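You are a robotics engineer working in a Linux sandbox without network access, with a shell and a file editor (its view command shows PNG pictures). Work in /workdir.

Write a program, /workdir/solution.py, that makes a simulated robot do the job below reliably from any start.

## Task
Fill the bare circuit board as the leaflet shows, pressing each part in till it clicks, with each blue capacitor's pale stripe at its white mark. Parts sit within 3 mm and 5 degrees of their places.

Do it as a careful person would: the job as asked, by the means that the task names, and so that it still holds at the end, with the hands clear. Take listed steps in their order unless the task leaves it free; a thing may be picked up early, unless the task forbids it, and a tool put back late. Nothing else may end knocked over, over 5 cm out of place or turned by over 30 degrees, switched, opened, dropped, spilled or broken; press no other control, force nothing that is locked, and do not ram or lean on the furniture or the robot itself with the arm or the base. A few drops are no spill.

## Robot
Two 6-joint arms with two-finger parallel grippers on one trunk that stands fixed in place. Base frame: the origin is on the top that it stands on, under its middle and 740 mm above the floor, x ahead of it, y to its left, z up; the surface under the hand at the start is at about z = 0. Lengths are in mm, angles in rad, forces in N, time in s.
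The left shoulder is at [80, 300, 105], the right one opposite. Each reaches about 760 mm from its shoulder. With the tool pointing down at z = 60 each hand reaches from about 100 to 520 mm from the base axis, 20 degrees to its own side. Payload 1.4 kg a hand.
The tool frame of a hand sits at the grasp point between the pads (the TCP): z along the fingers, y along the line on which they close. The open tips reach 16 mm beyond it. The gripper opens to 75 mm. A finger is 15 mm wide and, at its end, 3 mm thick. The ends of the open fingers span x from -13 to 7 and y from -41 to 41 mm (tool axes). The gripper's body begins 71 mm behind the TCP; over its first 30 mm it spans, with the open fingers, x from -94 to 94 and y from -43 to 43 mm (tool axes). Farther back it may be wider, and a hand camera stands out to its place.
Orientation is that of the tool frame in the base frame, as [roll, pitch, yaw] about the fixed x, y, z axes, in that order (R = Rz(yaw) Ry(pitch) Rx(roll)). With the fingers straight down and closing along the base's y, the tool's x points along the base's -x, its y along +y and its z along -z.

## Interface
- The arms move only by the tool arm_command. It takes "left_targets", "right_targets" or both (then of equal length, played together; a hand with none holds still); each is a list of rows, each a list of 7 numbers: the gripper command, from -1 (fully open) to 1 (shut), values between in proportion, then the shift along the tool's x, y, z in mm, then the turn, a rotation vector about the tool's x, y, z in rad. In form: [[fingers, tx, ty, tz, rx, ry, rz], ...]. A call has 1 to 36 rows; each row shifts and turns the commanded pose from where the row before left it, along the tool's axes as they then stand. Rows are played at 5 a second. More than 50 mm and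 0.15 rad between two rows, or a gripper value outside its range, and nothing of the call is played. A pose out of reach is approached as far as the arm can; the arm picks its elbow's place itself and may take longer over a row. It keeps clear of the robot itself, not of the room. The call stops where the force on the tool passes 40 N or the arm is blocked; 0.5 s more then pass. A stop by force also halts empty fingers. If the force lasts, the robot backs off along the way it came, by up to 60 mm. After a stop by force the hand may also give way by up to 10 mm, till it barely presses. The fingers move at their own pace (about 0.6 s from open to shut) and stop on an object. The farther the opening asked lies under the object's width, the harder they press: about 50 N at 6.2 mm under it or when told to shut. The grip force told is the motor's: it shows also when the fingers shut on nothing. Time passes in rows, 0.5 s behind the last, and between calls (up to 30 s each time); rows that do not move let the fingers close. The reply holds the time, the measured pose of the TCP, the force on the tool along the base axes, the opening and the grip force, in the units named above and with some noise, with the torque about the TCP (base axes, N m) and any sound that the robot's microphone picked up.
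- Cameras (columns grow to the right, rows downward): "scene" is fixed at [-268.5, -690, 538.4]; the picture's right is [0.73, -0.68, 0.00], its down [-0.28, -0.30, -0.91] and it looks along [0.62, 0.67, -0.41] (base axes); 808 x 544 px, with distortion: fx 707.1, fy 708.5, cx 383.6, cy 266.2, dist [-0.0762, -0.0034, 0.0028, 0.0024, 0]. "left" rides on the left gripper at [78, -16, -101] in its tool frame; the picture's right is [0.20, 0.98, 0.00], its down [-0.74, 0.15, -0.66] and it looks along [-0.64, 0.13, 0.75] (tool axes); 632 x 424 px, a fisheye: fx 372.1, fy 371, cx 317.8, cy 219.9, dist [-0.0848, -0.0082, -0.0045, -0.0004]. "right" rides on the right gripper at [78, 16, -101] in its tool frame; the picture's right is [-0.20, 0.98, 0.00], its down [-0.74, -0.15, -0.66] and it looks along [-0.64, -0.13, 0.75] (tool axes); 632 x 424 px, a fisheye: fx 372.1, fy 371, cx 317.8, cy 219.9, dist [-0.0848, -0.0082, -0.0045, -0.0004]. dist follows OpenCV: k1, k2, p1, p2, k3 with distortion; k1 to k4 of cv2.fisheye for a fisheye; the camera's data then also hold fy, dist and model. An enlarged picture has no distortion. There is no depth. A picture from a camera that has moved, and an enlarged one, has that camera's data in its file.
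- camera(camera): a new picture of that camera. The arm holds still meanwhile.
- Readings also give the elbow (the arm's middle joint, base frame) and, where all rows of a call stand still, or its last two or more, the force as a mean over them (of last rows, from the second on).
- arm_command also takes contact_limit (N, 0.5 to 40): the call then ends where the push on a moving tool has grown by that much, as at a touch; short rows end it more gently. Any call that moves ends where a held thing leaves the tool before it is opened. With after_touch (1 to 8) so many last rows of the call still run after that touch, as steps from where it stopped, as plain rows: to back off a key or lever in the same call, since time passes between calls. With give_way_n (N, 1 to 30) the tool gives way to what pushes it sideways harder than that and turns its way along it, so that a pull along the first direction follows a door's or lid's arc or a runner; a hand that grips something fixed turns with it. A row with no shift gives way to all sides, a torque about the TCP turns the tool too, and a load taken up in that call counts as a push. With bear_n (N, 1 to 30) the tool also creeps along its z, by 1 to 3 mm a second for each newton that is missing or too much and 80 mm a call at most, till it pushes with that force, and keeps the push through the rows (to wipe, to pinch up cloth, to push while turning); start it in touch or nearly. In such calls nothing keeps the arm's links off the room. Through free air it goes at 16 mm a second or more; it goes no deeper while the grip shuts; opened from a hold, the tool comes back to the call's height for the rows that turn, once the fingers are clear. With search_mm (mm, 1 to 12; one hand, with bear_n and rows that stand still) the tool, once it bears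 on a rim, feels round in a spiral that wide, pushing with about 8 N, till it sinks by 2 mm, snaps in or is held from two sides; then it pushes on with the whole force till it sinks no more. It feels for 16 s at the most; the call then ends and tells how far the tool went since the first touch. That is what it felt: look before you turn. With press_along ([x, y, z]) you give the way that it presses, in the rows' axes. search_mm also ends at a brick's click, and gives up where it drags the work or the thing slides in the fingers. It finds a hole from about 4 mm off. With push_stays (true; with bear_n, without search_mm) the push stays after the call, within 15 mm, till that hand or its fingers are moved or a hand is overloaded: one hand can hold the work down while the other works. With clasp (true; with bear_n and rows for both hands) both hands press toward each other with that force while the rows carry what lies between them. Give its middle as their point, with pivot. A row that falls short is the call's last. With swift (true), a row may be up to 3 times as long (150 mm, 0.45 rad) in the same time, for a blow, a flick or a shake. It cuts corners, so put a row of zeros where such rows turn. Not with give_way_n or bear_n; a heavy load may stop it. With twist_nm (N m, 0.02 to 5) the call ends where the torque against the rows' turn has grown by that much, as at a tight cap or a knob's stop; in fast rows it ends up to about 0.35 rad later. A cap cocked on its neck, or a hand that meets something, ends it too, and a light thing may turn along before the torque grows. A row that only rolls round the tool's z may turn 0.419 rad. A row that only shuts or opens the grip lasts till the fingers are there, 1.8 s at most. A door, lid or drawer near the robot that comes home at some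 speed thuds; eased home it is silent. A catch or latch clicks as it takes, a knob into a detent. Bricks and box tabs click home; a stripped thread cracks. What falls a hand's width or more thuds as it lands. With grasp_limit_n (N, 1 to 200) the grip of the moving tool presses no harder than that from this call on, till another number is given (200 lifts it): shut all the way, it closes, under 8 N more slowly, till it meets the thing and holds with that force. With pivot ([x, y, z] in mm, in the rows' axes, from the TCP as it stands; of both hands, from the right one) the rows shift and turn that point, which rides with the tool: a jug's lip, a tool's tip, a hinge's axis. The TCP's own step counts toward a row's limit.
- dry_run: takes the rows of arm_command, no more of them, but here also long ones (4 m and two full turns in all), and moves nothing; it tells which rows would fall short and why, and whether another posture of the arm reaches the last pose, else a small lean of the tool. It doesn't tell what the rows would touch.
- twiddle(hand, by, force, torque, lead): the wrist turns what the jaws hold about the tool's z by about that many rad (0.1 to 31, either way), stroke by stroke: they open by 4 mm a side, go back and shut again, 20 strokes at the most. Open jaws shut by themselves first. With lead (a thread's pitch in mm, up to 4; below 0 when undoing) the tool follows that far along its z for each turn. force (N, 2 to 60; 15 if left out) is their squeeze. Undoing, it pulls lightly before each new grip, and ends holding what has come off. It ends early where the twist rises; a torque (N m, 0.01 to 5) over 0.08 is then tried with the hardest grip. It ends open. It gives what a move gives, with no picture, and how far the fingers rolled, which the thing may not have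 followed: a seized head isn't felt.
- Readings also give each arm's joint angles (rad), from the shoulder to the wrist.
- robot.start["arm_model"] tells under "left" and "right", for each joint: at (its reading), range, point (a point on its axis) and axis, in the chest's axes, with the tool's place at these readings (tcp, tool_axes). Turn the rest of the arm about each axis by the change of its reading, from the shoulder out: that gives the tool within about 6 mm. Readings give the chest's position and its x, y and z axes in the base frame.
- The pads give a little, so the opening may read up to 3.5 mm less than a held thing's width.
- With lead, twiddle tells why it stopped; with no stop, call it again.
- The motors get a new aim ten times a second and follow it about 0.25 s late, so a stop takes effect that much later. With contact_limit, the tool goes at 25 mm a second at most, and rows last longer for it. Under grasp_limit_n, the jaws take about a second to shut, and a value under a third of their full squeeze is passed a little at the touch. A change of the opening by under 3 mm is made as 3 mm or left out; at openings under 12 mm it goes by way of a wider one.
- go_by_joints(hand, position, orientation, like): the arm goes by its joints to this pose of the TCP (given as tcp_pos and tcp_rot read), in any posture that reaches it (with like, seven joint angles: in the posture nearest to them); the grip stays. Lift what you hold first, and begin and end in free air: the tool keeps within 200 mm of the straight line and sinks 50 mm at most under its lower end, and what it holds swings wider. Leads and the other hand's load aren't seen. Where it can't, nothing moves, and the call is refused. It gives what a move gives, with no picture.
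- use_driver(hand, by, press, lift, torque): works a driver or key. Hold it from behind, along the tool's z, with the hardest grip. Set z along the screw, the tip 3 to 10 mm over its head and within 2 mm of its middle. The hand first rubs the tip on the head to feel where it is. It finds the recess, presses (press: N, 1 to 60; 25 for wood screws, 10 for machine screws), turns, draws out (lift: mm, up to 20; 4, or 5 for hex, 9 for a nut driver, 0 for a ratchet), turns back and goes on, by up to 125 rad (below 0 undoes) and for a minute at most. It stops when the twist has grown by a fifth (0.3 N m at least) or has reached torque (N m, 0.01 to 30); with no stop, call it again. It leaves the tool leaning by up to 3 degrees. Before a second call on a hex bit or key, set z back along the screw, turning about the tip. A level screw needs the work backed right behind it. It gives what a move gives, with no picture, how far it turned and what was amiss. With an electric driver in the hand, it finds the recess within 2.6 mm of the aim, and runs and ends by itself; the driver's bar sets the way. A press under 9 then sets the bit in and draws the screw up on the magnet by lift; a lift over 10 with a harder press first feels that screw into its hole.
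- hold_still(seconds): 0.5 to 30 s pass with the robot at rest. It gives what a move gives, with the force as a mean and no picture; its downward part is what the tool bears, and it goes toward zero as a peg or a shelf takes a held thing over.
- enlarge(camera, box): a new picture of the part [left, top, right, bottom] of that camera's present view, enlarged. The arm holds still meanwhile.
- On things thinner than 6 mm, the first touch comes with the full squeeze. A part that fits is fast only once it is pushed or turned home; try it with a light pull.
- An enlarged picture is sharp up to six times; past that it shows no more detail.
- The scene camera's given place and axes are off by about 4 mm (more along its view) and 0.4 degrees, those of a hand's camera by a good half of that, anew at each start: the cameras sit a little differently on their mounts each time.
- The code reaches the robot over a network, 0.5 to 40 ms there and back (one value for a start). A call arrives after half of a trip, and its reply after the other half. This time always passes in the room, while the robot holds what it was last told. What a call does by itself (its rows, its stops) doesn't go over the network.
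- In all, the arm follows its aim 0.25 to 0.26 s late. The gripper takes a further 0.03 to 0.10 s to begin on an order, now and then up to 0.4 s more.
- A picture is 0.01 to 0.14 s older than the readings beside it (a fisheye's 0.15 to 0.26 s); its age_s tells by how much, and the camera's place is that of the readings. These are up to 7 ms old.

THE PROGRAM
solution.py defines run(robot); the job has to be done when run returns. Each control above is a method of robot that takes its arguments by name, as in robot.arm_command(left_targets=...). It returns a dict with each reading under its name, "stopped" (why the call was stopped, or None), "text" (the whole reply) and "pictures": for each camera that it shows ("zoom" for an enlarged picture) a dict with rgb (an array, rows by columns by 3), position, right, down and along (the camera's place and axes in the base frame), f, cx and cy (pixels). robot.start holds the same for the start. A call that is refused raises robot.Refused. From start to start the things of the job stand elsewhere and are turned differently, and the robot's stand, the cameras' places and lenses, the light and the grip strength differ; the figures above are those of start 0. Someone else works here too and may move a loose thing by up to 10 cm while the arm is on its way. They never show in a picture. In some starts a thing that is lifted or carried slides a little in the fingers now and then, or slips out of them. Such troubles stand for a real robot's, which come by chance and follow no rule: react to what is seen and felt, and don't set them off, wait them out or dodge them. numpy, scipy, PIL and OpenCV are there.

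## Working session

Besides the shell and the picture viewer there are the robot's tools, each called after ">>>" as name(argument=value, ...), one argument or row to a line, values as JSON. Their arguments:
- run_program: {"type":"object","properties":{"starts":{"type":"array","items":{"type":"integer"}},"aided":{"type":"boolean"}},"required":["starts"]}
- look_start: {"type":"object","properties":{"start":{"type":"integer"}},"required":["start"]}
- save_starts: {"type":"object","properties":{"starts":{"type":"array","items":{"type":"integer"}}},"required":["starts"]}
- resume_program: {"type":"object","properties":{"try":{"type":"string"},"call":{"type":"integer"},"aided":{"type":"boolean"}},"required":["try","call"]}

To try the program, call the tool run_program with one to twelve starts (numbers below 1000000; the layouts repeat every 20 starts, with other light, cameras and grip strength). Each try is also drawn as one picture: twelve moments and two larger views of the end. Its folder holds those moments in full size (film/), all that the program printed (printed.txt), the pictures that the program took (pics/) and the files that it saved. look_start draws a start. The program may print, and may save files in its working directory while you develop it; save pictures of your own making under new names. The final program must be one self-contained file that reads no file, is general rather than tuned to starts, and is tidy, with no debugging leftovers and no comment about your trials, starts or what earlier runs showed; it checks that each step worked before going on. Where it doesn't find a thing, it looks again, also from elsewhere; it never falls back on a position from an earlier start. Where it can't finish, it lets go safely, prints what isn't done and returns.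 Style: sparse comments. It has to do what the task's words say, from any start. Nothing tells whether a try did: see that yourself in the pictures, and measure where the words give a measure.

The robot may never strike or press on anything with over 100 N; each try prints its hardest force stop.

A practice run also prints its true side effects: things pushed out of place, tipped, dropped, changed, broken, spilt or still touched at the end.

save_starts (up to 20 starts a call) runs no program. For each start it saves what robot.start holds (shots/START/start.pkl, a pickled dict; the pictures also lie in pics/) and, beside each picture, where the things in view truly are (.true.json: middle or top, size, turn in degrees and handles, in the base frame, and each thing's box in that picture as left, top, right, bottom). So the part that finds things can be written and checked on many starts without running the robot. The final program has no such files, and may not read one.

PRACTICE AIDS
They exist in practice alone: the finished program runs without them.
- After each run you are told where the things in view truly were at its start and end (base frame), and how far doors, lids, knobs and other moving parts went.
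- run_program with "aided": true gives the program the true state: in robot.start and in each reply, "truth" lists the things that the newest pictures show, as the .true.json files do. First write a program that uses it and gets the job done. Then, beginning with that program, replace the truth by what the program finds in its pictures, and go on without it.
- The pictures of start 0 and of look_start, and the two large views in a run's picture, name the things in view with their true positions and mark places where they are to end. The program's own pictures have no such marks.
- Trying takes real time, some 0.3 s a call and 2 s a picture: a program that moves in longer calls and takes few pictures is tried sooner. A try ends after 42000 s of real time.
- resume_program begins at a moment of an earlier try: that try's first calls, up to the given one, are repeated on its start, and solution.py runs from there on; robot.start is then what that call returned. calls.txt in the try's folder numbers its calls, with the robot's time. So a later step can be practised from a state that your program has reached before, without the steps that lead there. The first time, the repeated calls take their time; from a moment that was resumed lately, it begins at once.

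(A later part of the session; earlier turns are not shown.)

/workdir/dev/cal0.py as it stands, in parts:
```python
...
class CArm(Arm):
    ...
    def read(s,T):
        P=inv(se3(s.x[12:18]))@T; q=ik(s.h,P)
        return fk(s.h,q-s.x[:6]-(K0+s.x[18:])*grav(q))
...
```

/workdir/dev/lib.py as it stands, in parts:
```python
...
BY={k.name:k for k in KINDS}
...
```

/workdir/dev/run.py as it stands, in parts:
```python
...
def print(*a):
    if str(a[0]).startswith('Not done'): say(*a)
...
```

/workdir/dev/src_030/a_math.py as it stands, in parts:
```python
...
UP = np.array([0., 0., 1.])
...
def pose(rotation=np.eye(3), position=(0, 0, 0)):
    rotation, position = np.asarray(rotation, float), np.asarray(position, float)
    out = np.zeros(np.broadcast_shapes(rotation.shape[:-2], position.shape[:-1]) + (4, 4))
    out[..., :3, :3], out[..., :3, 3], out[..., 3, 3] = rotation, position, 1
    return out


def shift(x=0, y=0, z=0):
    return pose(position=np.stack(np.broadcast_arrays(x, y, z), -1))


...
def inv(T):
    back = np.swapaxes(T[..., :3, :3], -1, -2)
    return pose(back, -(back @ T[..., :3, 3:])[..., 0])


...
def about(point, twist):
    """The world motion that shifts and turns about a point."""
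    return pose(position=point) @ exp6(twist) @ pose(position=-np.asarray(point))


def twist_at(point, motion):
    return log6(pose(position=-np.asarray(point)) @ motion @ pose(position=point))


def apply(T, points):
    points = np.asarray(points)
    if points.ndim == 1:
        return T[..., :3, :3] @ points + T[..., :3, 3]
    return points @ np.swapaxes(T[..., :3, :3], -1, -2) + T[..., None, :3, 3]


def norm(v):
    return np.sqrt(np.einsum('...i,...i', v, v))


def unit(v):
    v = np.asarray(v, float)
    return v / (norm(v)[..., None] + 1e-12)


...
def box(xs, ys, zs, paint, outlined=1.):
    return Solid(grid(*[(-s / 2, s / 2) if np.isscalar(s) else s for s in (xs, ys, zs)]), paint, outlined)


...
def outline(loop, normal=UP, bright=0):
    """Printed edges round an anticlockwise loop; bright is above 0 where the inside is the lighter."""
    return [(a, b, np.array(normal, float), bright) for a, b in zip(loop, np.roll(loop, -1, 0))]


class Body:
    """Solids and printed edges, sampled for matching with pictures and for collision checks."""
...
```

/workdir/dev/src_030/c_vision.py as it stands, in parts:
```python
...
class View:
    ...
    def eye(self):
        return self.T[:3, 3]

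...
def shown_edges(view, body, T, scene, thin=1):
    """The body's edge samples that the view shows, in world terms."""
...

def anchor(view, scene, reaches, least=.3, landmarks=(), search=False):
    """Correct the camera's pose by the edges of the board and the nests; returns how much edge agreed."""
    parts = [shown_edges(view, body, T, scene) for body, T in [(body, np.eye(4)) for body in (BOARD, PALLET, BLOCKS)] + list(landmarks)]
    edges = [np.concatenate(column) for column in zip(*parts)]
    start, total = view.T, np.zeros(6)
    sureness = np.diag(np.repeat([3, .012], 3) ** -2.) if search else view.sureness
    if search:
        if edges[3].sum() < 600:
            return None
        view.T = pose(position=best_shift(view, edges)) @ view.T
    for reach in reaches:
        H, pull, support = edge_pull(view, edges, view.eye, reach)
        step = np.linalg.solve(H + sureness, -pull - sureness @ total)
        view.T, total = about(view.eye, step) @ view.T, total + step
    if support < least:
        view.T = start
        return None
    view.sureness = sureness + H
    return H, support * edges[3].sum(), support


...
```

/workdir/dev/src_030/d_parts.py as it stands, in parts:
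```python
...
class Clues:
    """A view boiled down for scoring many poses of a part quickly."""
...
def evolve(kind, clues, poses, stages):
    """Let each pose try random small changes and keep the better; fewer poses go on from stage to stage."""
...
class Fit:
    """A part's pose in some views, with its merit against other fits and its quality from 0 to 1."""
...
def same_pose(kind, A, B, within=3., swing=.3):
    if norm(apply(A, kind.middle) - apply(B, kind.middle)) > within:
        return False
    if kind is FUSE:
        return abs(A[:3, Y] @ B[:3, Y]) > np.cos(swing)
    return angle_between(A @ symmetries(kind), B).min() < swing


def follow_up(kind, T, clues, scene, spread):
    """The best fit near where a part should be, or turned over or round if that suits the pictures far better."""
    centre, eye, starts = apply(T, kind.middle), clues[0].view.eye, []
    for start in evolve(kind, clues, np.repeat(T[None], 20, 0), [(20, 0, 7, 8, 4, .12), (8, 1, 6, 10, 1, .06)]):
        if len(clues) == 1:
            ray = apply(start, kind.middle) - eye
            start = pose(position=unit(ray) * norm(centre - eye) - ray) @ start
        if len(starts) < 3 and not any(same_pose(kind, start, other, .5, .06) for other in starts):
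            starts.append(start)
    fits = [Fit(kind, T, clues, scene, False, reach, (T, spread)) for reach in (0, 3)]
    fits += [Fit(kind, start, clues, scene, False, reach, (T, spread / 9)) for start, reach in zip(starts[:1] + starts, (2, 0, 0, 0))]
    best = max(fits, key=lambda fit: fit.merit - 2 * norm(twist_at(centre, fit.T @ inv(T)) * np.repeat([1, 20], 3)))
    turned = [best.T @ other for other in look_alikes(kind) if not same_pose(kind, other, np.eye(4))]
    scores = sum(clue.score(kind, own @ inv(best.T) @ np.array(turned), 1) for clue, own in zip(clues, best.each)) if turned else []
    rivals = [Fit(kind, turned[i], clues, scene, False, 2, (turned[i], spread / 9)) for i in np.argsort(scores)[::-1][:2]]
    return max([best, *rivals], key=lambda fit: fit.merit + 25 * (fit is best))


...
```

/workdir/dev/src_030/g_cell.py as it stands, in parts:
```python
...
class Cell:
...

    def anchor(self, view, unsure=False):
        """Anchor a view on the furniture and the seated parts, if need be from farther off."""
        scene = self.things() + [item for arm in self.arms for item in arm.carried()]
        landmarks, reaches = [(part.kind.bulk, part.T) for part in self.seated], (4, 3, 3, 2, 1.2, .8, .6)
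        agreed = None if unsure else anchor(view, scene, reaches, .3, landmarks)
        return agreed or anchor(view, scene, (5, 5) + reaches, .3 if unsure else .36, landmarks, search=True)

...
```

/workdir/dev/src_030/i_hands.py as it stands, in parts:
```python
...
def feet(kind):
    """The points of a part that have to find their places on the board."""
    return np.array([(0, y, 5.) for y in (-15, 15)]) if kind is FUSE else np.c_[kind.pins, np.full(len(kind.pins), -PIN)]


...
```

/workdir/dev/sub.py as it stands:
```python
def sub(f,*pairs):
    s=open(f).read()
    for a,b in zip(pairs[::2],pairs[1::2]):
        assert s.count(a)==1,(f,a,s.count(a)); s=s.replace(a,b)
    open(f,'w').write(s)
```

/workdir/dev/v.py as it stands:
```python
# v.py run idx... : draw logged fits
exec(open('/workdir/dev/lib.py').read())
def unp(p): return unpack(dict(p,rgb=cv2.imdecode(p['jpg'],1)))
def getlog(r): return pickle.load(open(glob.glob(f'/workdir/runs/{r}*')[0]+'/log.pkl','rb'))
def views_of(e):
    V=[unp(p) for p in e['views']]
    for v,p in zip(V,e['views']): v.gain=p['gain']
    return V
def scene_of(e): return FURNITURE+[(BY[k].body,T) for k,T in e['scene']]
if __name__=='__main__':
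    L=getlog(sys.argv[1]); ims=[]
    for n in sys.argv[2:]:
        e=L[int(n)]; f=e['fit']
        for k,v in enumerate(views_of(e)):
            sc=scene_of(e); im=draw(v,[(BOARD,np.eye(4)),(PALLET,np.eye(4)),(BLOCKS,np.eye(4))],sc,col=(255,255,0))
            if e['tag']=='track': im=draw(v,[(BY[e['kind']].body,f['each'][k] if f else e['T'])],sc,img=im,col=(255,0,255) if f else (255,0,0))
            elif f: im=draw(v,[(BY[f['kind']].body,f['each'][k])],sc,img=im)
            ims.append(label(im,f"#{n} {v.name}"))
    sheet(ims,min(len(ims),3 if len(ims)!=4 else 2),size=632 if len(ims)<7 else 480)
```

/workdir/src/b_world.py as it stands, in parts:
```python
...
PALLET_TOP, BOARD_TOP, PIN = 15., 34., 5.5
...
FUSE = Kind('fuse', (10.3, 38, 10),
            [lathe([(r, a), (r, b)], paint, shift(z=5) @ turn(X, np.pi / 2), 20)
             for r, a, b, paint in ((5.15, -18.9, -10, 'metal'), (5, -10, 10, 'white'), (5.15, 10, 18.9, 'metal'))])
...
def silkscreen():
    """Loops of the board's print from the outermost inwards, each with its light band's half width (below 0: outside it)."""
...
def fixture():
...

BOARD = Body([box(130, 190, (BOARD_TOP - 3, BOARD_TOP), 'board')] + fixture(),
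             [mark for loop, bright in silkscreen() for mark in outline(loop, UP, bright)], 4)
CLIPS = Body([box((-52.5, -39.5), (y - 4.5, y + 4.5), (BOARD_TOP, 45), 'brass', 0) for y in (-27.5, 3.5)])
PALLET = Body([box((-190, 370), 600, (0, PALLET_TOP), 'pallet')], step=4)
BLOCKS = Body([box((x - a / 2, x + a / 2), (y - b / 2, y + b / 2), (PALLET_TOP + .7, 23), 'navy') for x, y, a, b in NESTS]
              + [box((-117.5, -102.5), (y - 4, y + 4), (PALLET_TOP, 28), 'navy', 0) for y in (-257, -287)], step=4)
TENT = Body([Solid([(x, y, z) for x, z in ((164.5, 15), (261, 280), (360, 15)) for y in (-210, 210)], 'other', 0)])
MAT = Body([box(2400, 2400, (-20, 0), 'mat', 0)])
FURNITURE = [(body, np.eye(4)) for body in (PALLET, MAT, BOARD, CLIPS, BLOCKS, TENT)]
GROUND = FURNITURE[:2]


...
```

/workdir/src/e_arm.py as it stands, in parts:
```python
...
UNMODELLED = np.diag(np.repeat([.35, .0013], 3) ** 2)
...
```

```bash
cd /workdir; sed -n '130,188p' src/d_parts.py; cat > dev/aniso.py <<'E'
__name__='x'; exec(open('/workdir/dev/v.py').read())
np.set_printoptions(precision=1,suppress=True)
# in-hand turn between consecutive gauges, in the tool's axes
for r in sys.argv[1:]:
    L=getlog(r); R=[]
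    for n,e in enumerate(L):
        if e['tag']!='track' or not e['fit'] or len(e['views'])!=2: continue
        w,V=np.linalg.eigh(e['spread'][:3,:3])
        if abs(w[2]-1/.64)>.01: continue
        y=V[:,2]; f=e['fit']; d=twist_at(e['T'][:3,3],f['each'][0]@inv(e['T']))[3:]
        R.append((n,e['kind'],abs(d@y)*57.3,norm(d-(d@y)*y)*57.3,f['edges']))
    A=np.array([x[2:4] for x in R]); print(r,len(R),np.percentile(A,[50,80,90,97],axis=0).T.ravel(),[(x[0],x[1][:5],round(x[3],1),round(x[4],2)) for x in R if x[3]>3])
E
python dev/aniso.py 030_start101 030_start102 030_start103 029_start29 029_start46 029_start47 2>&1 | sed 's/np.float64//g'
```

```text
def polish(kind, T, views, scene, each, prior):
    """Lay the part's edges on those of the views, each view with its own small error.

    Returns the pose, the pose as each view has it, and the lengths of edge that agree and that should show.
    """
    centre, count = apply(T, kind.middle), len(views)
    belief, sureness = prior or (T, np.diag(np.repeat([10, .5], 3) ** -2.))
    trusts = []
    for view in views:
        lever = np.eye(6)
        lever[:3, 3:] = np.cross(centre - view.eye, np.eye(3))
        trusts.append(np.linalg.inv(lever @ np.linalg.inv(view.sureness) @ lever.T + np.diag(np.repeat([.05, .001], 3) ** 2)))
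    for turn_, reach in enumerate((2, 1.5, 1.2, 1, .7, .5)):
        if turn_ % 2 == 0:
            edges = [moved_edges(shown_edges(view, kind.body, own, scene), inv(own)) for view, own in zip(views, each)]
        H, pull = np.zeros((count + 1, 6, count + 1, 6)), np.zeros((count + 1, 6))
        H[-1, :, -1], pull[-1] = sureness, sureness @ twist_at(centre, belief @ inv(T))
        agreed = 0
        for k, view in enumerate(views):
            own, drawn, support = edge_pull(view, moved_edges(edges[k], each[k]), centre, reach)
            tie = trusts[k] @ twist_at(centre, T @ inv(each[k]))
            H[k, :, k], H[k, :, -1], H[-1, :, k], pull[k] = own + trusts[k], -trusts[k], -trusts[k], drawn + tie
            H[-1, :, -1] += trusts[k]
            pull[-1] -= tie
            agreed += support * edges[k][3].sum()
        steps = np.linalg.solve(H.reshape(pull.size, -1), pull.ravel()).reshape(-1, 6)
        *each, T = about(centre, steps) @ np.array(each + [T])
    return T, each, agreed, sum(e[3].sum() for e in edges)


def unlikely(kind, T, scene):
    """By how much a part lying at this pose would reach into other things, or float above them."""
    points = apply(T, kind.points)
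    solid = [item for item in scene if item[0] is not CLIPS]
    depth = -min(clearance(solid, points[:len(points) - len(kind.pins)], 0, 1), clearance(GROUND, points, 0, 1))
    return max(depth - 1.5, clearance(scene, points, 0, 8) - 1.5, 0)


def resting(kind, T, scene):
    """The pose moved up out of the ground, or down onto what is under it, by a little."""
    poses = shift(z=np.arange(0, 3.1, .25)) @ T
    sunk = clearance(GROUND, apply(poses, kind.points), 0, 1) < -.2
    return poses[sunk.argmin()] if sunk[0] else shift(z=-np.clip(clearance(scene, apply(T, kind.points), 0, 3) - .2, 0, 3)) @ T


class Fit:
    """A part's pose in some views, with its merit against other fits and its quality from 0 to 1."""

    def __init__(self, kind, T, clues, scene, lying=True, reach=3., prior=None):
        self.kind = kind
        self.T, self.each, agreed, length = polish(kind, T, [clue.view for clue in clues], scene,
                                                   [clue.slide(kind, T, reach) if reach else T for clue in clues], prior)
        right, area = np.sum([clue.colour(kind, own[None]) for clue, own in zip(clues, self.each)], 0)[:, 0]
        self.amiss = unlikely(kind, self.T, scene) if lying else 0
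        self.merit = agreed - .35 * length + (.25 if lying else .1) * right - 15 * self.amiss
        self.edges, self.colour = agreed / (length + 10), right / (area + 20)
        self.lead = np.inf
        self.quality = self.edges + .5 * self.colour - .05 * self.amiss

030_start101 46 [0.2 0.7 1.4 2.4 0.4 1.1 2.2 3.3] [(49, 'film ', (3.0), (0.53)), (89, 'resis', (7.6), (0.5)), (93, 'resis', (3.4), (0.46))]
030_start102 40 [0.1 0.6 1.1 1.9 0.3 0.7 1.2 1.3] []
030_start103 41 [0.3 0.6 1.  1.6 0.3 0.7 1.  2.4] []
029_start29 93 [0.1 0.4 0.6 1.5 0.1 0.5 0.9 1.5] []
029_start46 59 [0.1 0.5 1.1 2.  0.2 0.6 1.2 1.5] []
029_start47 45 [0.2 0.7 0.9 1.9 0.3 0.8 1.1 1.5] []
```

```bash
cd /workdir; cat > dev/aniso2.py <<'E'
__name__='x'; exec(open('/workdir/dev/v.py').read())
np.set_printoptions(precision=1,suppress=True)
L=getlog(sys.argv[1])
for n in map(int,sys.argv[2:]):
    e=L[n]; kind=BY[e['kind']]; sc=scene_of(e); V=views_of(e); T=e['T']; c=apply(T,kind.middle)
    y=np.linalg.eigh(e['spread'][:3,:3])[1][:,2]
    clues=[Clues(v,sc,c) for v in V]
    for a in (.05,.025,.015):
        S=e['spread'].copy(); S[3:,3:]=np.outer(y,y)/.05**2+(np.eye(3)-np.outer(y,y))/a**2
        f=follow_up(kind,T,clues,sc,S); print(n,a,twist_at(c,f.T@inv(T))*np.repeat([1,57.3],3),round(f.edges,2),round(f.merit))
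E
python dev/aniso2.py 030_start101 49 89 93 97
```

```text
49 0.05 [-0.6 -0.1  0.5  2.2 -2.7  1.2] 0.74 80
49 0.025 [ 0.2  1.2 -0.4 -0.6  0.2 -0.7] 0.53 57
49 0.015 [ 0.1  1.  -0.2 -0.1  0.2 -0.2] 0.54 56
89 0.05 [ 0.3  2.3 -0.9 -0.9  1.7  1.2] 0.46 18
89 0.025 [ 0.6  2.2 -1.  -0.5  2.8  1.7] 0.49 26
89 0.015 [ 0.5  2.2 -1.  -0.5  2.2  1.8] 0.47 22
93 0.05 [ 0.6 -0.9 -0.1 -0.7 -2.7 -2.1] 0.47 33
93 0.025 [-0.2 -0.4  0.2 -0.2 -1.2 -0.7] 0.46 29
93 0.015 [-0.2 -0.4  0.2 -0.1 -1.2 -0.5] 0.45 28
97 0.05 [-0.6  0.6  0.1 -1.5 -2.3 -0.3] 0.56 45
97 0.025 [-0.7  0.6  0.1 -1.8 -2.7 -0.3] 0.56 46
97 0.015 [-0.3  0.4  0.  -0.2 -0.4 -0. ] 0.51 43
```

```bash
cd /workdir; cat > dev/rerun.py <<'E'
__name__='x'; exec(open('/workdir/dev/v.py').read())
np.set_printoptions(precision=1,suppress=True)
cv2.setNumThreads(1)
for r in sys.argv[1:]:
  L=getlog(r); N=0; t0=time.time()
  for n,e in enumerate(L):
    if e['tag']!='track' or not e['fit'] or len(e['views'])!=2: continue
    if abs(np.linalg.eigvalsh(e['spread'][:3,:3])[2]-1/.64)>.01: continue
    kind=BY[e['kind']]; sc=scene_of(e); V=views_of(e); T=e['T']; c=apply(T,kind.middle); N+=1
    clues=[Clues(v,sc,c) for v in V]; F=[follow_up(kind,T,clues,sc,e['spread']) for _ in range(3)]
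    f0=e['fit']; P=[apply(X,feet(kind)) for X in [f0['T']]+[f.T for f in F]]; M=[f0['merit']]+[f.merit for f in F]; b=int(np.argmax(M))
    d=np.array([norm(p-P[b]).max() for p in P])
    if d.max()>.5 and kind is not FUSE: print(r[4:],n,kind.name[:6],np.array(M).round(),d,'%.2f'%f0['edges'])
  print(r,N,round((time.time()-t0)/N/3,2))
E
(OMP_NUM_THREADS=1 python dev/rerun.py 030_start101 029_start46 > /tmp/r1.txt 2>&1 &) ; OMP_NUM_THREADS=1 python dev/rerun.py 030_start102 030_start103 > /tmp/r2.txt 2>&1; sleep 45; cat /tmp/r1.txt /tmp/r2.txt
```

```text
start101 49 film c [58. 59. 58. 58.] [1.2 0.  1.2 1.2] 0.53
start101 89 resist [27. 18. 19. 17.] [0.  1.8 3.1 1.8] 0.50
start101 93 resist [32. 29. 32. 29.] [0.  0.4 0.  1.5] 0.46
start101 123 capaci [164. 142. 165. 159.] [0.2 0.9 0.  0.4] 0.64
start101 137 capaci [109. 112. 105. 111.] [0.3 0.  0.6 0.5] 0.55
030_start101 46 0.4
start46 63 relay [181. 174. 181. 181.] [0.  0.5 0.  0. ] 0.74
start46 92 rectif [117. 106.  98. 121.] [0.1 0.6 0.8 0. ] 0.51
start46 93 rectif [118. 118. 120. 123.] [0.7 0.3 0.1 0. ] 0.51
start46 94 rectif [112. 108. 106. 106.] [0.  1.  0.1 0.1] 0.50
start46 141 capaci [148. 146. 172. 146.] [0.5 1.6 0.  1.6] 0.55
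start46 142 capaci [139. 139. 154. 167.] [1.3 1.3 0.2 0. ] 0.55
start46 150 capaci [132. 132. 129. 129.] [0.  0.  0.9 0.9] 0.53
start46 152 capaci [141. 141. 141. 151.] [1.3 1.3 1.3 0. ] 0.56
start46 162 capaci [137. 150. 138. 135.] [1.4 0.  1.3 1.4] 0.54
029_start46 59 0.42
start102 52 film c [82. 84. 82. 84.] [0.  0.  0.9 0. ] 0.67
start102 55 film c [72. 68. 73. 73.] [0.  0.8 0.  0. ] 0.65
start102 121 capaci [161. 159. 166. 159.] [0.6 0.5 0.  0.5] 0.60
start102 162 resist [33. 29. 31. 33.] [0.  0.2 0.3 0.5] 0.47
030_start102 40 0.41
start103 47 white  [30. 31. 25. 29.] [1.1 0.  1.5 1.1] 0.55
start103 139 capaci [168. 170. 167. 169.] [0.2 0.  0.7 0.2] 0.65
030_start103 41 0.41
```

```bash
cd /workdir; grep -h "SETBACK" runs/029_*/trace.txt runs/030_*/trace.txt | sed 's/^[0-9]* //;s/left\|right/X/g' | cut -c1-70 | sort | uniq -c | sort -rn; sed -n '72,89p;162,200p' src/c_vision.py; cat dev/sub.py
```

```text
     15 SETBACK the X arm could not reach
      9 SETBACK the resistor is not where it was
      8 SETBACK the resistor has shifted in the fingers
      5 SETBACK the rectifier did not go into its place
      4 SETBACK the capacitor did not go into its place
      2 SETBACK the resistor did not go into its place
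      2 SETBACK the red header is not where it was
      2 SETBACK the capacitor has shifted in the fingers
      2 SETBACK the X arm has no free way
      1 SETBACK there is no way to handle the resistor
      1 SETBACK the rectifier is not where it was
      1 SETBACK the fuse is not where it was
      1 SETBACK the film capacitor is not where it was
      1 SETBACK the film capacitor has shifted in the fingers
      1 SETBACK the capacitor is not where it was
      1 SETBACK the X hand did not get hold of the capacitor
      1 SETBACK the X arm stopped: stopped in row 8 (X hand): the held thing X
      1 SETBACK the X arm stopped: stopped in row 7 (X hand): the held thing X
      1 SETBACK the X arm stopped: stopped in row 6 (X hand): the held thing X
      1 SETBACK the X arm stopped: stopped in row 20 (X hand): the held thing 
      1 SETBACK the X arm stopped: stopped in row 1 (X hand): the force on the
      1 SETBACK the X arm cannot go that way
def shown_edges(view, body, T, scene, thin=1):
    """The body's edge samples that the view shows, in world terms."""
    edges = body.edges[::thin]
    towards = unit(apply(inv(T), view.eye) - edges[:, :3])
    a, b = np.einsum('ij,ij->i', towards, edges[:, 6:9]), np.einsum('ij,ij->i', towards, edges[:, 9:12])
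    lengths = edges[:, 12] * norm(np.cross(towards, edges[:, 3:6]))
    lengths = lengths * np.where(a * b < 0, 1, edges[:, 13] * np.clip(4 * np.minimum(a, b) - .2, 0, 1))
    keep = lengths > .2 * edges[:, 12]
    points = apply(T, edges[:, :3])
    keep[keep] = view.holds(view.project(points[keep]), 5)
    points, along = points[keep], edges[keep, 3:6] @ T[:3, :3].T
    across = unit(np.cross(along, points - view.eye))
    seen = in_sight([(body, T)] + scene, view.eye, points)
    for side in (-1, 1):
        seen[seen] = in_sight(view.robot, view.eye, points[seen] + side * across[seen], 1.5)
    return points[seen], along[seen], across[seen], lengths[keep][seen], edges[keep, 14][seen]


def find_board(view, margin, turns):
    """Search the picture for the board's print; returns the match's strength and the camera pose it implies."""
    def detail(image):
        return blur(image, 1.2) - blur(image, 5)

    print_ = np.zeros((130 * 8, 190 * 8), np.uint8)
    for loop, bright in silkscreen():
        cv2.fillPoly(print_, [np.int32((loop[:, 1::-1] + (95, 65)) * 8)], int(bright > 0))
    print_ = detail(cv2.resize(np.float32(print_), (190, 130), interpolation=cv2.INTER_AREA))
    xs, ys = np.arange(-65 - margin, 65 + margin) + .5, np.arange(-95 - margin, 95 + margin) + .5
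    plane = sample(np.float32(view.rgb), view.project(grid(xs, ys, [BOARD_TOP]).reshape(len(xs), len(ys), 3)))
    green = blur(np.float32(blur(plane[..., 1] - 1.15 * plane[..., 0], 3) > 0), 2)
    plane = np.clip(detail(plane[..., 0]), -12, 20) * green + RANDOM.normal(0, .7, green.shape).astype(np.float32)
    found = []
    for angle, scale in grid(turns, (.88, .94, 1, 1.06, 1.12)):
        turned = cv2.warpAffine(print_, cv2.getRotationMatrix2D((94.5, 64.5), angle, scale), (190, 130))
        _, strength, _, place = cv2.minMaxLoc(cv2.matchTemplate(plane, turned, cv2.TM_CCORR_NORMED))
        found.append((strength, angle, scale, place))
    strength, angle, scale, (column, row) = max(found)
    motion = shift(row - margin, column - margin) @ turn(Z, np.radians(angle))
    camera = inv(motion) @ view.T
    camera[:3, 3] = (camera[:3, 3] - BOARD_TOP * UP) / scale + BOARD_TOP * UP
    return strength, camera


def locate_board(view, margin):
    """Set the view's pose from a rough one by the board; returns the information in it, or None."""
    guess = view.T
    for margin, turns in [(margin, range(-30, 31, 3))] * (margin > 50) + [(40, range(-8, 9, 2))] * (margin > 10):
        view.T = find_board(view, margin, turns)[1]
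    for reaches in ((8, 6, 6, 5, 4, 3), (4, 3, 3, 2, 2, 1.2, .8, .6)):
        view.sureness = np.diag(np.repeat([15, .05], 3) ** -2.)
        agreed = anchor(view, FURNITURE, reaches, 0)
    if agreed[2] > .38 and agreed[1] > 1000:
        return agreed[0]
    view.T, view.sureness = guess, np.diag(np.repeat([15, .05], 3) ** -2.)
    return None


def sub(f,*pairs):
    s=open(f).read()
    for a,b in zip(pairs[::2],pairs[1::2]):
        assert s.count(a)==1,(f,a,s.count(a)); s=s.replace(a,b)
    open(f,'w').write(s)
```

```bash
cd /workdir; grep -c "did not go" runs/029_*/trace.txt runs/030_*/trace.txt; python - <<'E'
exec(open('dev/sub.py').read())
sub('src/b_world.py',
"""BOARD = Body([box(130, 190, (BOARD_TOP - 3, BOARD_TOP), 'board')] + fixture(),
             [mark for loop, bright in silkscreen() for mark in outline(loop, UP, bright)], 4)
""",
"""BOARD = Body([box(130, 190, (BOARD_TOP - 3, BOARD_TOP), 'board')],
             [mark for loop, bright in silkscreen() for mark in outline(loop, UP, bright)], 4)
FIXTURE = Body(fixture(), step=4)
""",
"(PALLET, MAT, BOARD, CLIPS, BLOCKS, TENT)]\nGROUND = FURNITURE[:2]\n",
"(PALLET, MAT, BOARD, FIXTURE, CLIPS, BLOCKS, TENT)]\nGROUND = FURNITURE[:2]\nLANDMARKS = [(body, np.eye(4)) for body in (BOARD, FIXTURE, PALLET, BLOCKS)]\n")
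E
grep -n "BOARD\b" src/*.py | grep -v BOARD_TOP | cut -c1-170; sed -n '/^class Body/,/^def /p' src/a_math.py
```

```text
runs/029_start29/trace.txt:3
runs/029_start46/trace.txt:1
runs/029_start47/trace.txt:0
runs/030_start100/trace.txt:7
runs/030_start101/trace.txt:0
runs/030_start102/trace.txt:0
runs/030_start103/trace.txt:0
src/b_world.py:120:FURNITURE = [(body, np.eye(4)) for body in (PALLET, MAT, BOARD, FIXTURE, CLIPS, BLOCKS, TENT)]
src/b_world.py:122:LANDMARKS = [(body, np.eye(4)) for body in (BOARD, FIXTURE, PALLET, BLOCKS)]
src/c_vision.py:143:    parts = [shown_edges(view, body, T, scene) for body, T in [(body, np.eye(4)) for body in (BOARD, PALLET, BLOCKS)] + list(landmarks)]
src/g_cell.py:135:        blockers = [(TENT, np.eye(4)), (BOARD, np.eye(4))] + self.things(without)[len(FURNITURE):]
class Body:
    """Solids and printed edges, sampled for matching with pictures and for collision checks."""

    def __init__(self, solids, marks=(), step=2.5, repaint=None):
        self.solids = solids
        self.corners = np.concatenate([s.corners for s in solids])
        self.centre = (self.corners.min(0) + self.corners.max(0)) / 2
        self.radius = norm(self.corners - self.centre).max()
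        self.marks, self.step, self.repaint = marks, step, repaint
        self._edges = self._skin = None

    def buried(self, points, depth):
        return np.min([s.distance(points) for s in self.solids], 0) < -depth

    @property
    def edges(self):
        """Rows of point, direction, the two faces' normals, length, sharpness and polarity."""
        if self._edges is None:
            lines = [(*e, e[2] @ e[3] < .7, 0, s.outlined) for s in self.solids if s.outlined for e in s.edges]
            lines += [(a, b, n, n, True, bright, 1) for a, b, n, bright in self.marks]
            rows = []
            for a, b, n1, n2, sharp, bright, weight in lines:
                length = norm(b - a)
                count = int(np.clip(np.round(length / self.step), 1, 40))
                rows += [np.r_[a + (b - a) * (k + .5) / count, (b - a) / length, n1, n2,
                               weight * min(length / count, 1.5 * self.step), sharp, bright] for k in range(count)]
            rows = np.array(rows)
            self._edges = rows[~self.buried(rows[:, :3], .05)]
        return self._edges

    @property
    def skin(self):
        """Surface points with their normals, areas and paints."""
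        if self._skin is None:
            faces = [(t, n, s.paint) for s in self.solids for t, n in s.triangles]
            corners = np.array([f[0] for f in faces])
            ends = np.cumsum(norm(np.cross(corners[:, 1] - corners[:, 0], corners[:, 2] - corners[:, 0])) / 2)
            k = np.arange(int(np.clip(ends[-1] / 5, 250, 700)))
            which = np.searchsorted(ends, (k + .5) / len(k) * ends[-1])
            a, b = np.sqrt(k * .7548777 % 1)[:, None], (k * .5698403 % 1)[:, None]
            points = (1 - a) * corners[which, 0] + a * (1 - b) * corners[which, 1] + a * b * corners[which, 2]
            normals = np.array([faces[i][1] for i in which])
            paints = np.array([faces[i][2] for i in which], object)
            if self.repaint:
                self.repaint(points, paints)
            keep = ~self.buried(points + .2 * normals, 0)
            self._skin = points[keep], normals[keep], ends[-1] / len(k), paints[keep]
        return self._skin


def cast(scene, origin, rays):
```

```bash
cd /workdir; python - <<'E'
exec(open('dev/sub.py').read())
sub('src/c_vision.py',
'''def anchor(view, scene, reaches, least=.3, landmarks=(), search=False):
    """Correct the camera's pose by the edges of the board and the nests; returns how much edge agreed."""
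    parts = [shown_edges(view, body, T, scene) for body, T in [(body, np.eye(4)) for body in (BOARD, PALLET, BLOCKS)] + list(landmarks)]
''',
'''def anchor(view, scene, landmarks, reaches, least, search=False):
    """Correct the camera's pose by the landmarks' edges; returns the information in them and how much of them agreed."""
    parts = [shown_edges(view, body, T, scene) for body, T in landmarks]
''',
"anchor(view, FURNITURE, reaches, 0)","anchor(view, FURNITURE, LANDMARKS, reaches, 0)")
sub('src/g_cell.py',
'''    def anchor(self, view, unsure=False):''','''    def anchor(self, view, unsure=False, furniture=LANDMARKS):''',
'''landmarks, reaches = [(part.kind.bulk, part.T) for part in self.seated], (4,''','''landmarks, reaches = furniture + [(part.kind.bulk, part.T) for part in self.seated], (4,''',
'''anchor(view, scene, reaches, .3, landmarks)''','''anchor(view, scene, landmarks, reaches, .3)''',
'''anchor(view, scene, (5, 5) + reaches, .3 if unsure else .36, landmarks, search=True)''','''anchor(view, scene, landmarks, (5, 5) + reaches, .3 if unsure else .36, search=True)''',
'''[(TENT, np.eye(4)), (BOARD, np.eye(4))] + self''','''[(body, np.eye(4)) for body in (TENT, BOARD, FIXTURE)] + self''')
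sub('src/d_parts.py',
'''    centre, eye, starts = apply(T, kind.middle), clues[0].view.eye, []
    for start in evolve(kind, clues, np.repeat(T[None], 20, 0), [(20, 0, 7, 8, 4, .12), (8, 1, 6, 10, 1, .06)]):
        if len(clues) == 1:
            ray = apply(start, kind.middle) - eye
            start = pose(position=unit(ray) * norm(centre - eye) - ray) @ start
        if len(starts) < 3 and not any(same_pose(kind, start, other, .5, .06) for other in starts):
            starts.append(start)
    fits = [Fit(kind, T, clues, scene, False, reach, (T, spread)) for reach in (0, 3)]
    fits += [Fit(kind, start, clues, scene, False, reach, (T, spread / 9)) for start, reach in zip(starts[:1] + starts, (2, 0, 0, 0))]
    best = max(fits, key=lambda fit: fit.merit - 2 * norm(twist_at(centre, fit.T @ inv(T)) * np.repeat([1, 20], 3)))
''',
'''    centre, eye = apply(T, kind.middle), clues[0].view.eye
    fits = [Fit(kind, T, clues, scene, False, reach, (T, spread)) for reach in (0, 3)]
    for _ in range(4):
        starts = []
        for start in evolve(kind, clues, np.repeat(T[None], 20, 0), [(20, 0, 7, 8, 4, .12), (8, 1, 6, 10, 1, .06)]):
            if len(clues) == 1:
                ray = apply(start, kind.middle) - eye
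                start = pose(position=unit(ray) * norm(centre - eye) - ray) @ start
            if len(starts) < 3 and not any(same_pose(kind, start, other, .5, .06) for other in starts):
                starts.append(start)
        fits += [Fit(kind, start, clues, scene, False, reach, (T, spread / 9)) for start, reach in zip(starts[:1] + starts, (2, 0, 0, 0))]
        best = max(fits, key=lambda fit: fit.merit - 2 * norm(twist_at(centre, fit.T @ inv(T)) * np.repeat([1, 20], 3)))
        if best.edges > .66:
            break
''')
E
cat > dev/board_only.py <<'E'
__name__='x'; exec(open('/workdir/dev/v.py').read())
np.set_printoptions(precision=2,suppress=True); cv2.setNumThreads(1)
reaches=(4,3,3,2,1.2,.8,.6)
for r in sys.argv[1:]:
  L=getlog(r); R=[]
  for n,e in enumerate(L):
    if e['tag']!='track' or not e['fit'] or len(e['views'])!=2: continue
    if abs(np.linalg.eigvalsh(e['spread'][:3,:3])[2]-1/.64)>.01: continue
    kind=BY[e['kind']]; T=e['fit']['T']; c=apply(T,feet(kind).mean(0)); sc=scene_of(e)+[(kind.body,T)]
    seated=[(BY[k].bulk,P) for k,P in e['scene'] if abs(P[0,3])<65 and abs(P[1,3])<95]
    for v in views_of(e):
        T0=v.T; row=[]
        for lm in (LANDMARKS,LANDMARKS[:1]):
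            for dz in (0,2.6):
                v.T=shift(z=dz)@T0; v.sureness=np.linalg.inv(3*UNMODELLED); a=anchor(v,sc,lm+seated,reaches,.3)
                d=apply(v.T@inv(T0),c)-c; ray=unit(c-v.eye); row+=[norm(d-(d@ray)*ray),a[2] if a else 0]
        R.append(row)
        if row[4]>.4 or row[6]>.6: print(' ',n,kind.name,v.name,np.array(row))
  R=np.array(R); print(r,len(R)); print(np.percentile(R[:,::2],[50,90,100],axis=0).T.ravel(),np.percentile(R[:,1::2],[0,10,50],axis=0).T.ravel())
E
(OMP_NUM_THREADS=1 python dev/board_only.py 030_start101 029_start46 > /tmp/r1.txt 2>&1 &) ; OMP_NUM_THREADS=1 python dev/board_only.py 030_start102 030_start103 > /tmp/r2.txt 2>&1; sleep 20; cat /tmp/r1.txt /tmp/r2.txt | tail -50
```

```text
  94 rectifier left [0.   0.46 2.32 0.   0.06 0.63 2.32 0.  ]
029_start46 118
[0.   0.01 0.03 0.03 2.33 2.5  0.02 0.07 0.1  0.04 2.33 2.5 ] [0.46 0.55 0.58 0.   0.   0.55 0.55 0.59 0.68 0.   0.   0.6 ]
  18 fuse left [0.01 0.65 2.52 0.   0.01 0.75 2.52 0.  ]
  19 fuse left [0.01 0.66 2.51 0.   0.03 0.76 2.51 0.  ]
  35 red header left [0.01 0.66 2.5  0.   0.03 0.76 2.5  0.  ]
  36 red header left [0.01 0.66 2.48 0.   0.01 0.75 2.48 0.  ]
  43 white header left [0.02 0.67 2.49 0.   0.05 0.8  2.49 0.  ]
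  44 white header left [0.01 0.66 2.47 0.   0.01 0.79 2.47 0.  ]
  51 film capacitor left [0.01 0.7  2.49 0.   0.04 0.75 2.49 0.  ]
  52 film capacitor left [0.   0.71 2.48 0.   0.03 0.75 2.48 0.  ]
  53 film capacitor left [0.01 0.71 2.48 0.   0.05 0.75 2.48 0.  ]
  54 film capacitor left [0.   0.71 2.48 0.   0.04 0.75 2.48 0.  ]
  55 film capacitor left [0.01 0.71 2.48 0.   0.04 0.75 2.48 0.  ]
  70 relay left [0.   0.55 2.48 0.   0.09 0.73 2.48 0.  ]
  71 relay left [0.01 0.59 2.47 0.   0.03 0.72 2.47 0.  ]
  72 relay left [0.   0.58 2.46 0.   0.03 0.72 2.46 0.  ]
  100 rectifier left [0.04 0.53 2.45 0.   0.08 0.62 2.45 0.  ]
  101 rectifier left [0.01 0.51 2.43 0.   0.05 0.58 2.43 0.  ]
  102 rectifier left [0.01 0.51 2.43 0.   0.06 0.58 2.43 0.  ]
  103 rectifier left [0.   0.5  2.42 0.   0.06 0.58 2.42 0.  ]
  172 resistor left [0.05 0.49 2.42 0.   0.03 0.54 2.42 0.  ]
  173 resistor left [0.01 0.48 2.42 0.   0.07 0.53 2.42 0.  ]
030_start102 80
[0.01 0.01 0.05 0.03 2.48 2.52 0.03 0.07 0.17 0.05 2.48 2.52] [0.48 0.55 0.64 0.   0.   0.56 0.53 0.6  0.7  0.   0.   0.64]
  26 fuse left [0.04 0.73 2.45 0.   0.05 0.82 2.45 0.  ]
  27 fuse left [0.01 0.72 2.43 0.   0.06 0.82 2.43 0.  ]
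  37 red header right [0.03 0.57 2.48 0.   0.15 0.83 2.48 0.  ]
  38 red header right [0.03 0.54 2.46 0.   0.17 0.82 2.46 0.  ]
  39 red header right [0.02 0.43 2.43 0.   0.55 0.8  2.43 0.  ]
  46 white header left [0.19 0.67 2.48 0.   0.29 0.82 2.48 0.  ]
  47 white header left [0.1  0.64 2.46 0.   0.32 0.81 2.46 0.  ]
  54 film capacitor right [0.   0.71 2.34 0.   0.01 0.79 2.34 0.  ]
  55 film capacitor right [0.01 0.71 2.31 0.   0.02 0.79 2.31 0.  ]
  56 film capacitor right [0.   0.71 2.31 0.   0.01 0.79 2.31 0.  ]
  73 relay left [0.   0.53 2.35 0.   0.15 0.72 2.35 0.  ]
  86 resistor right [0.01 0.6  2.45 0.   0.09 0.7  2.45 0.  ]
  87 resistor right [0.02 0.59 2.43 0.   0.04 0.7  2.43 0.  ]
  88 resistor right [0.02 0.59 2.43 0.   0.09 0.7  2.43 0.  ]
  89 resistor right [0.01 0.58 2.42 0.   0.07 0.7  2.42 0.  ]
  101 resistor left [0.02 0.57 2.46 0.   0.08 0.64 2.46 0.  ]
  102 resistor left [0.01 0.56 2.45 0.   0.09 0.63 2.45 0.  ]
  109 rectifier right [0.   0.57 2.46 0.   0.09 0.67 2.46 0.  ]
  110 rectifier right [0.   0.57 2.45 0.   0.09 0.66 2.45 0.  ]
  111 rectifier right [0.02 0.55 2.43 0.   0.08 0.63 2.43 0.  ]
  157 capacitor right [0.04 0.52 1.99 0.3  0.04 0.64 1.66 0.36]
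  158 capacitor right [0.04 0.5  1.94 0.33 0.01 0.64 1.69 0.38]
  159 capacitor right [0.02 0.5  1.96 0.31 0.03 0.64 1.7  0.38]
030_start103 82
[0.01 0.02 0.19 0.05 2.45 2.48 0.03 0.1  0.55 0.06 2.45 2.48] [0.43 0.53 0.59 0.   0.   0.55 0.59 0.63 0.7  0.   0.   0.64]
```

```bash
cd /workdir; python - <<'E'
exec(open('dev/sub.py').read())
sub('src/g_cell.py',
'''    def anchor(self, view, unsure=False, furniture=LANDMARKS):
        """Anchor a view on the furniture and the seated parts, if need be from farther off."""''',
'''    def anchor(self, view, unsure=False, furniture=LANDMARKS, least=.3):
        """Anchor a view on the furniture and the seated parts, if need be from farther off."""''',
'''anchor(view, scene, landmarks, reaches, .3)''','''anchor(view, scene, landmarks, reaches, least)''')
E
cat > dev/board_only.py <<'E'
__name__='x'; exec(open('/workdir/dev/v.py').read())
np.set_printoptions(precision=2,suppress=True); cv2.setNumThreads(1)
reaches=(4,3,3,2,1.2,.8,.6)
for r in sys.argv[1:]:
  L=getlog(r); R=[]
  for n,e in enumerate(L):
    if e['tag']!='track' or not e['fit'] or len(e['views'])!=2: continue
    if abs(np.linalg.eigvalsh(e['spread'][:3,:3])[2]-1/.64)>.01: continue
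    kind=BY[e['kind']]; T=e['fit']['T']; c=apply(T,feet(kind).mean(0)); sc=scene_of(e)+[(kind.body,T)]
    seated=[(BY[k].bulk,P) for k,P in e['scene'] if abs(P[0,3])<65 and abs(P[1,3])<95]
    for v in views_of(e):
        T0=v.T; row=[]; lm=LANDMARKS[:1]+seated
        for dz in (0,1,1.6,2.6):
                v.T=about([0,-95*np.sign(c[1]),34],[0,0,0,np.sign(c[1])*dz/(95+abs(c[1])),0,0])@T0; v.sureness=np.linalg.inv(3*UNMODELLED); a=anchor(v,sc,lm,reaches,.47) or anchor(v,sc,lm,(5,5)+reaches,.36,True)
                d=apply(v.T@inv(T0),c)-c; ray=unit(c-v.eye); row+=[norm(d-(d@ray)*ray),a[2] if a else 0]
        R.append(row)
        if max(row[::2])>.4: print(' ',n,kind.name,v.name,np.array(row))
  R=np.array(R); print(r,len(R)); print(np.percentile(R[:,::2],[50,90,100],axis=0).T.ravel(),np.percentile(R[:,1::2],[0,10,50],axis=0).T.ravel())
E
(OMP_NUM_THREADS=1 python dev/board_only.py 030_start101 029_start46 > /tmp/r1.txt 2>&1 &) ; OMP_NUM_THREADS=1 python dev/board_only.py 030_start102 030_start103 > /tmp/r2.txt 2>&1; sleep 30; cat /tmp/r1.txt /tmp/r2.txt | tail -30
```

```text
030_start101 92
[0.02 0.08 0.22 0.03 0.11 0.22 0.04 0.14 0.21 0.06 0.18 0.27] [0.52 0.6  0.7  0.51 0.6  0.69 0.5  0.59 0.68 0.41 0.56 0.64]
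  41 white header right [0.02 0.79 0.01 0.77 0.03 0.76 2.4  0.  ]
029_start46 118
[0.02 0.07 0.1  0.03 0.07 0.12 0.04 0.08 0.15 0.06 0.22 2.4 ] [0.55 0.59 0.68 0.54 0.58 0.66 0.52 0.57 0.63 0.   0.51 0.57]
  18 fuse left [0.01 0.75 0.05 0.75 0.01 0.75 2.53 0.  ]
030_start102 80
[0.03 0.07 0.17 0.03 0.07 0.16 0.04 0.1  0.22 0.06 0.21 2.53] [0.53 0.6  0.7  0.54 0.6  0.69 0.53 0.59 0.69 0.   0.56 0.68]
  39 red header right [0.55 0.8  0.56 0.79 0.57 0.79 0.55 0.75]
030_start103 82
[0.03 0.1  0.55 0.05 0.12 0.56 0.06 0.15 0.57 0.08 0.18 0.55] [0.59 0.63 0.7  0.57 0.62 0.7  0.56 0.6  0.69 0.52 0.58 0.66]
```

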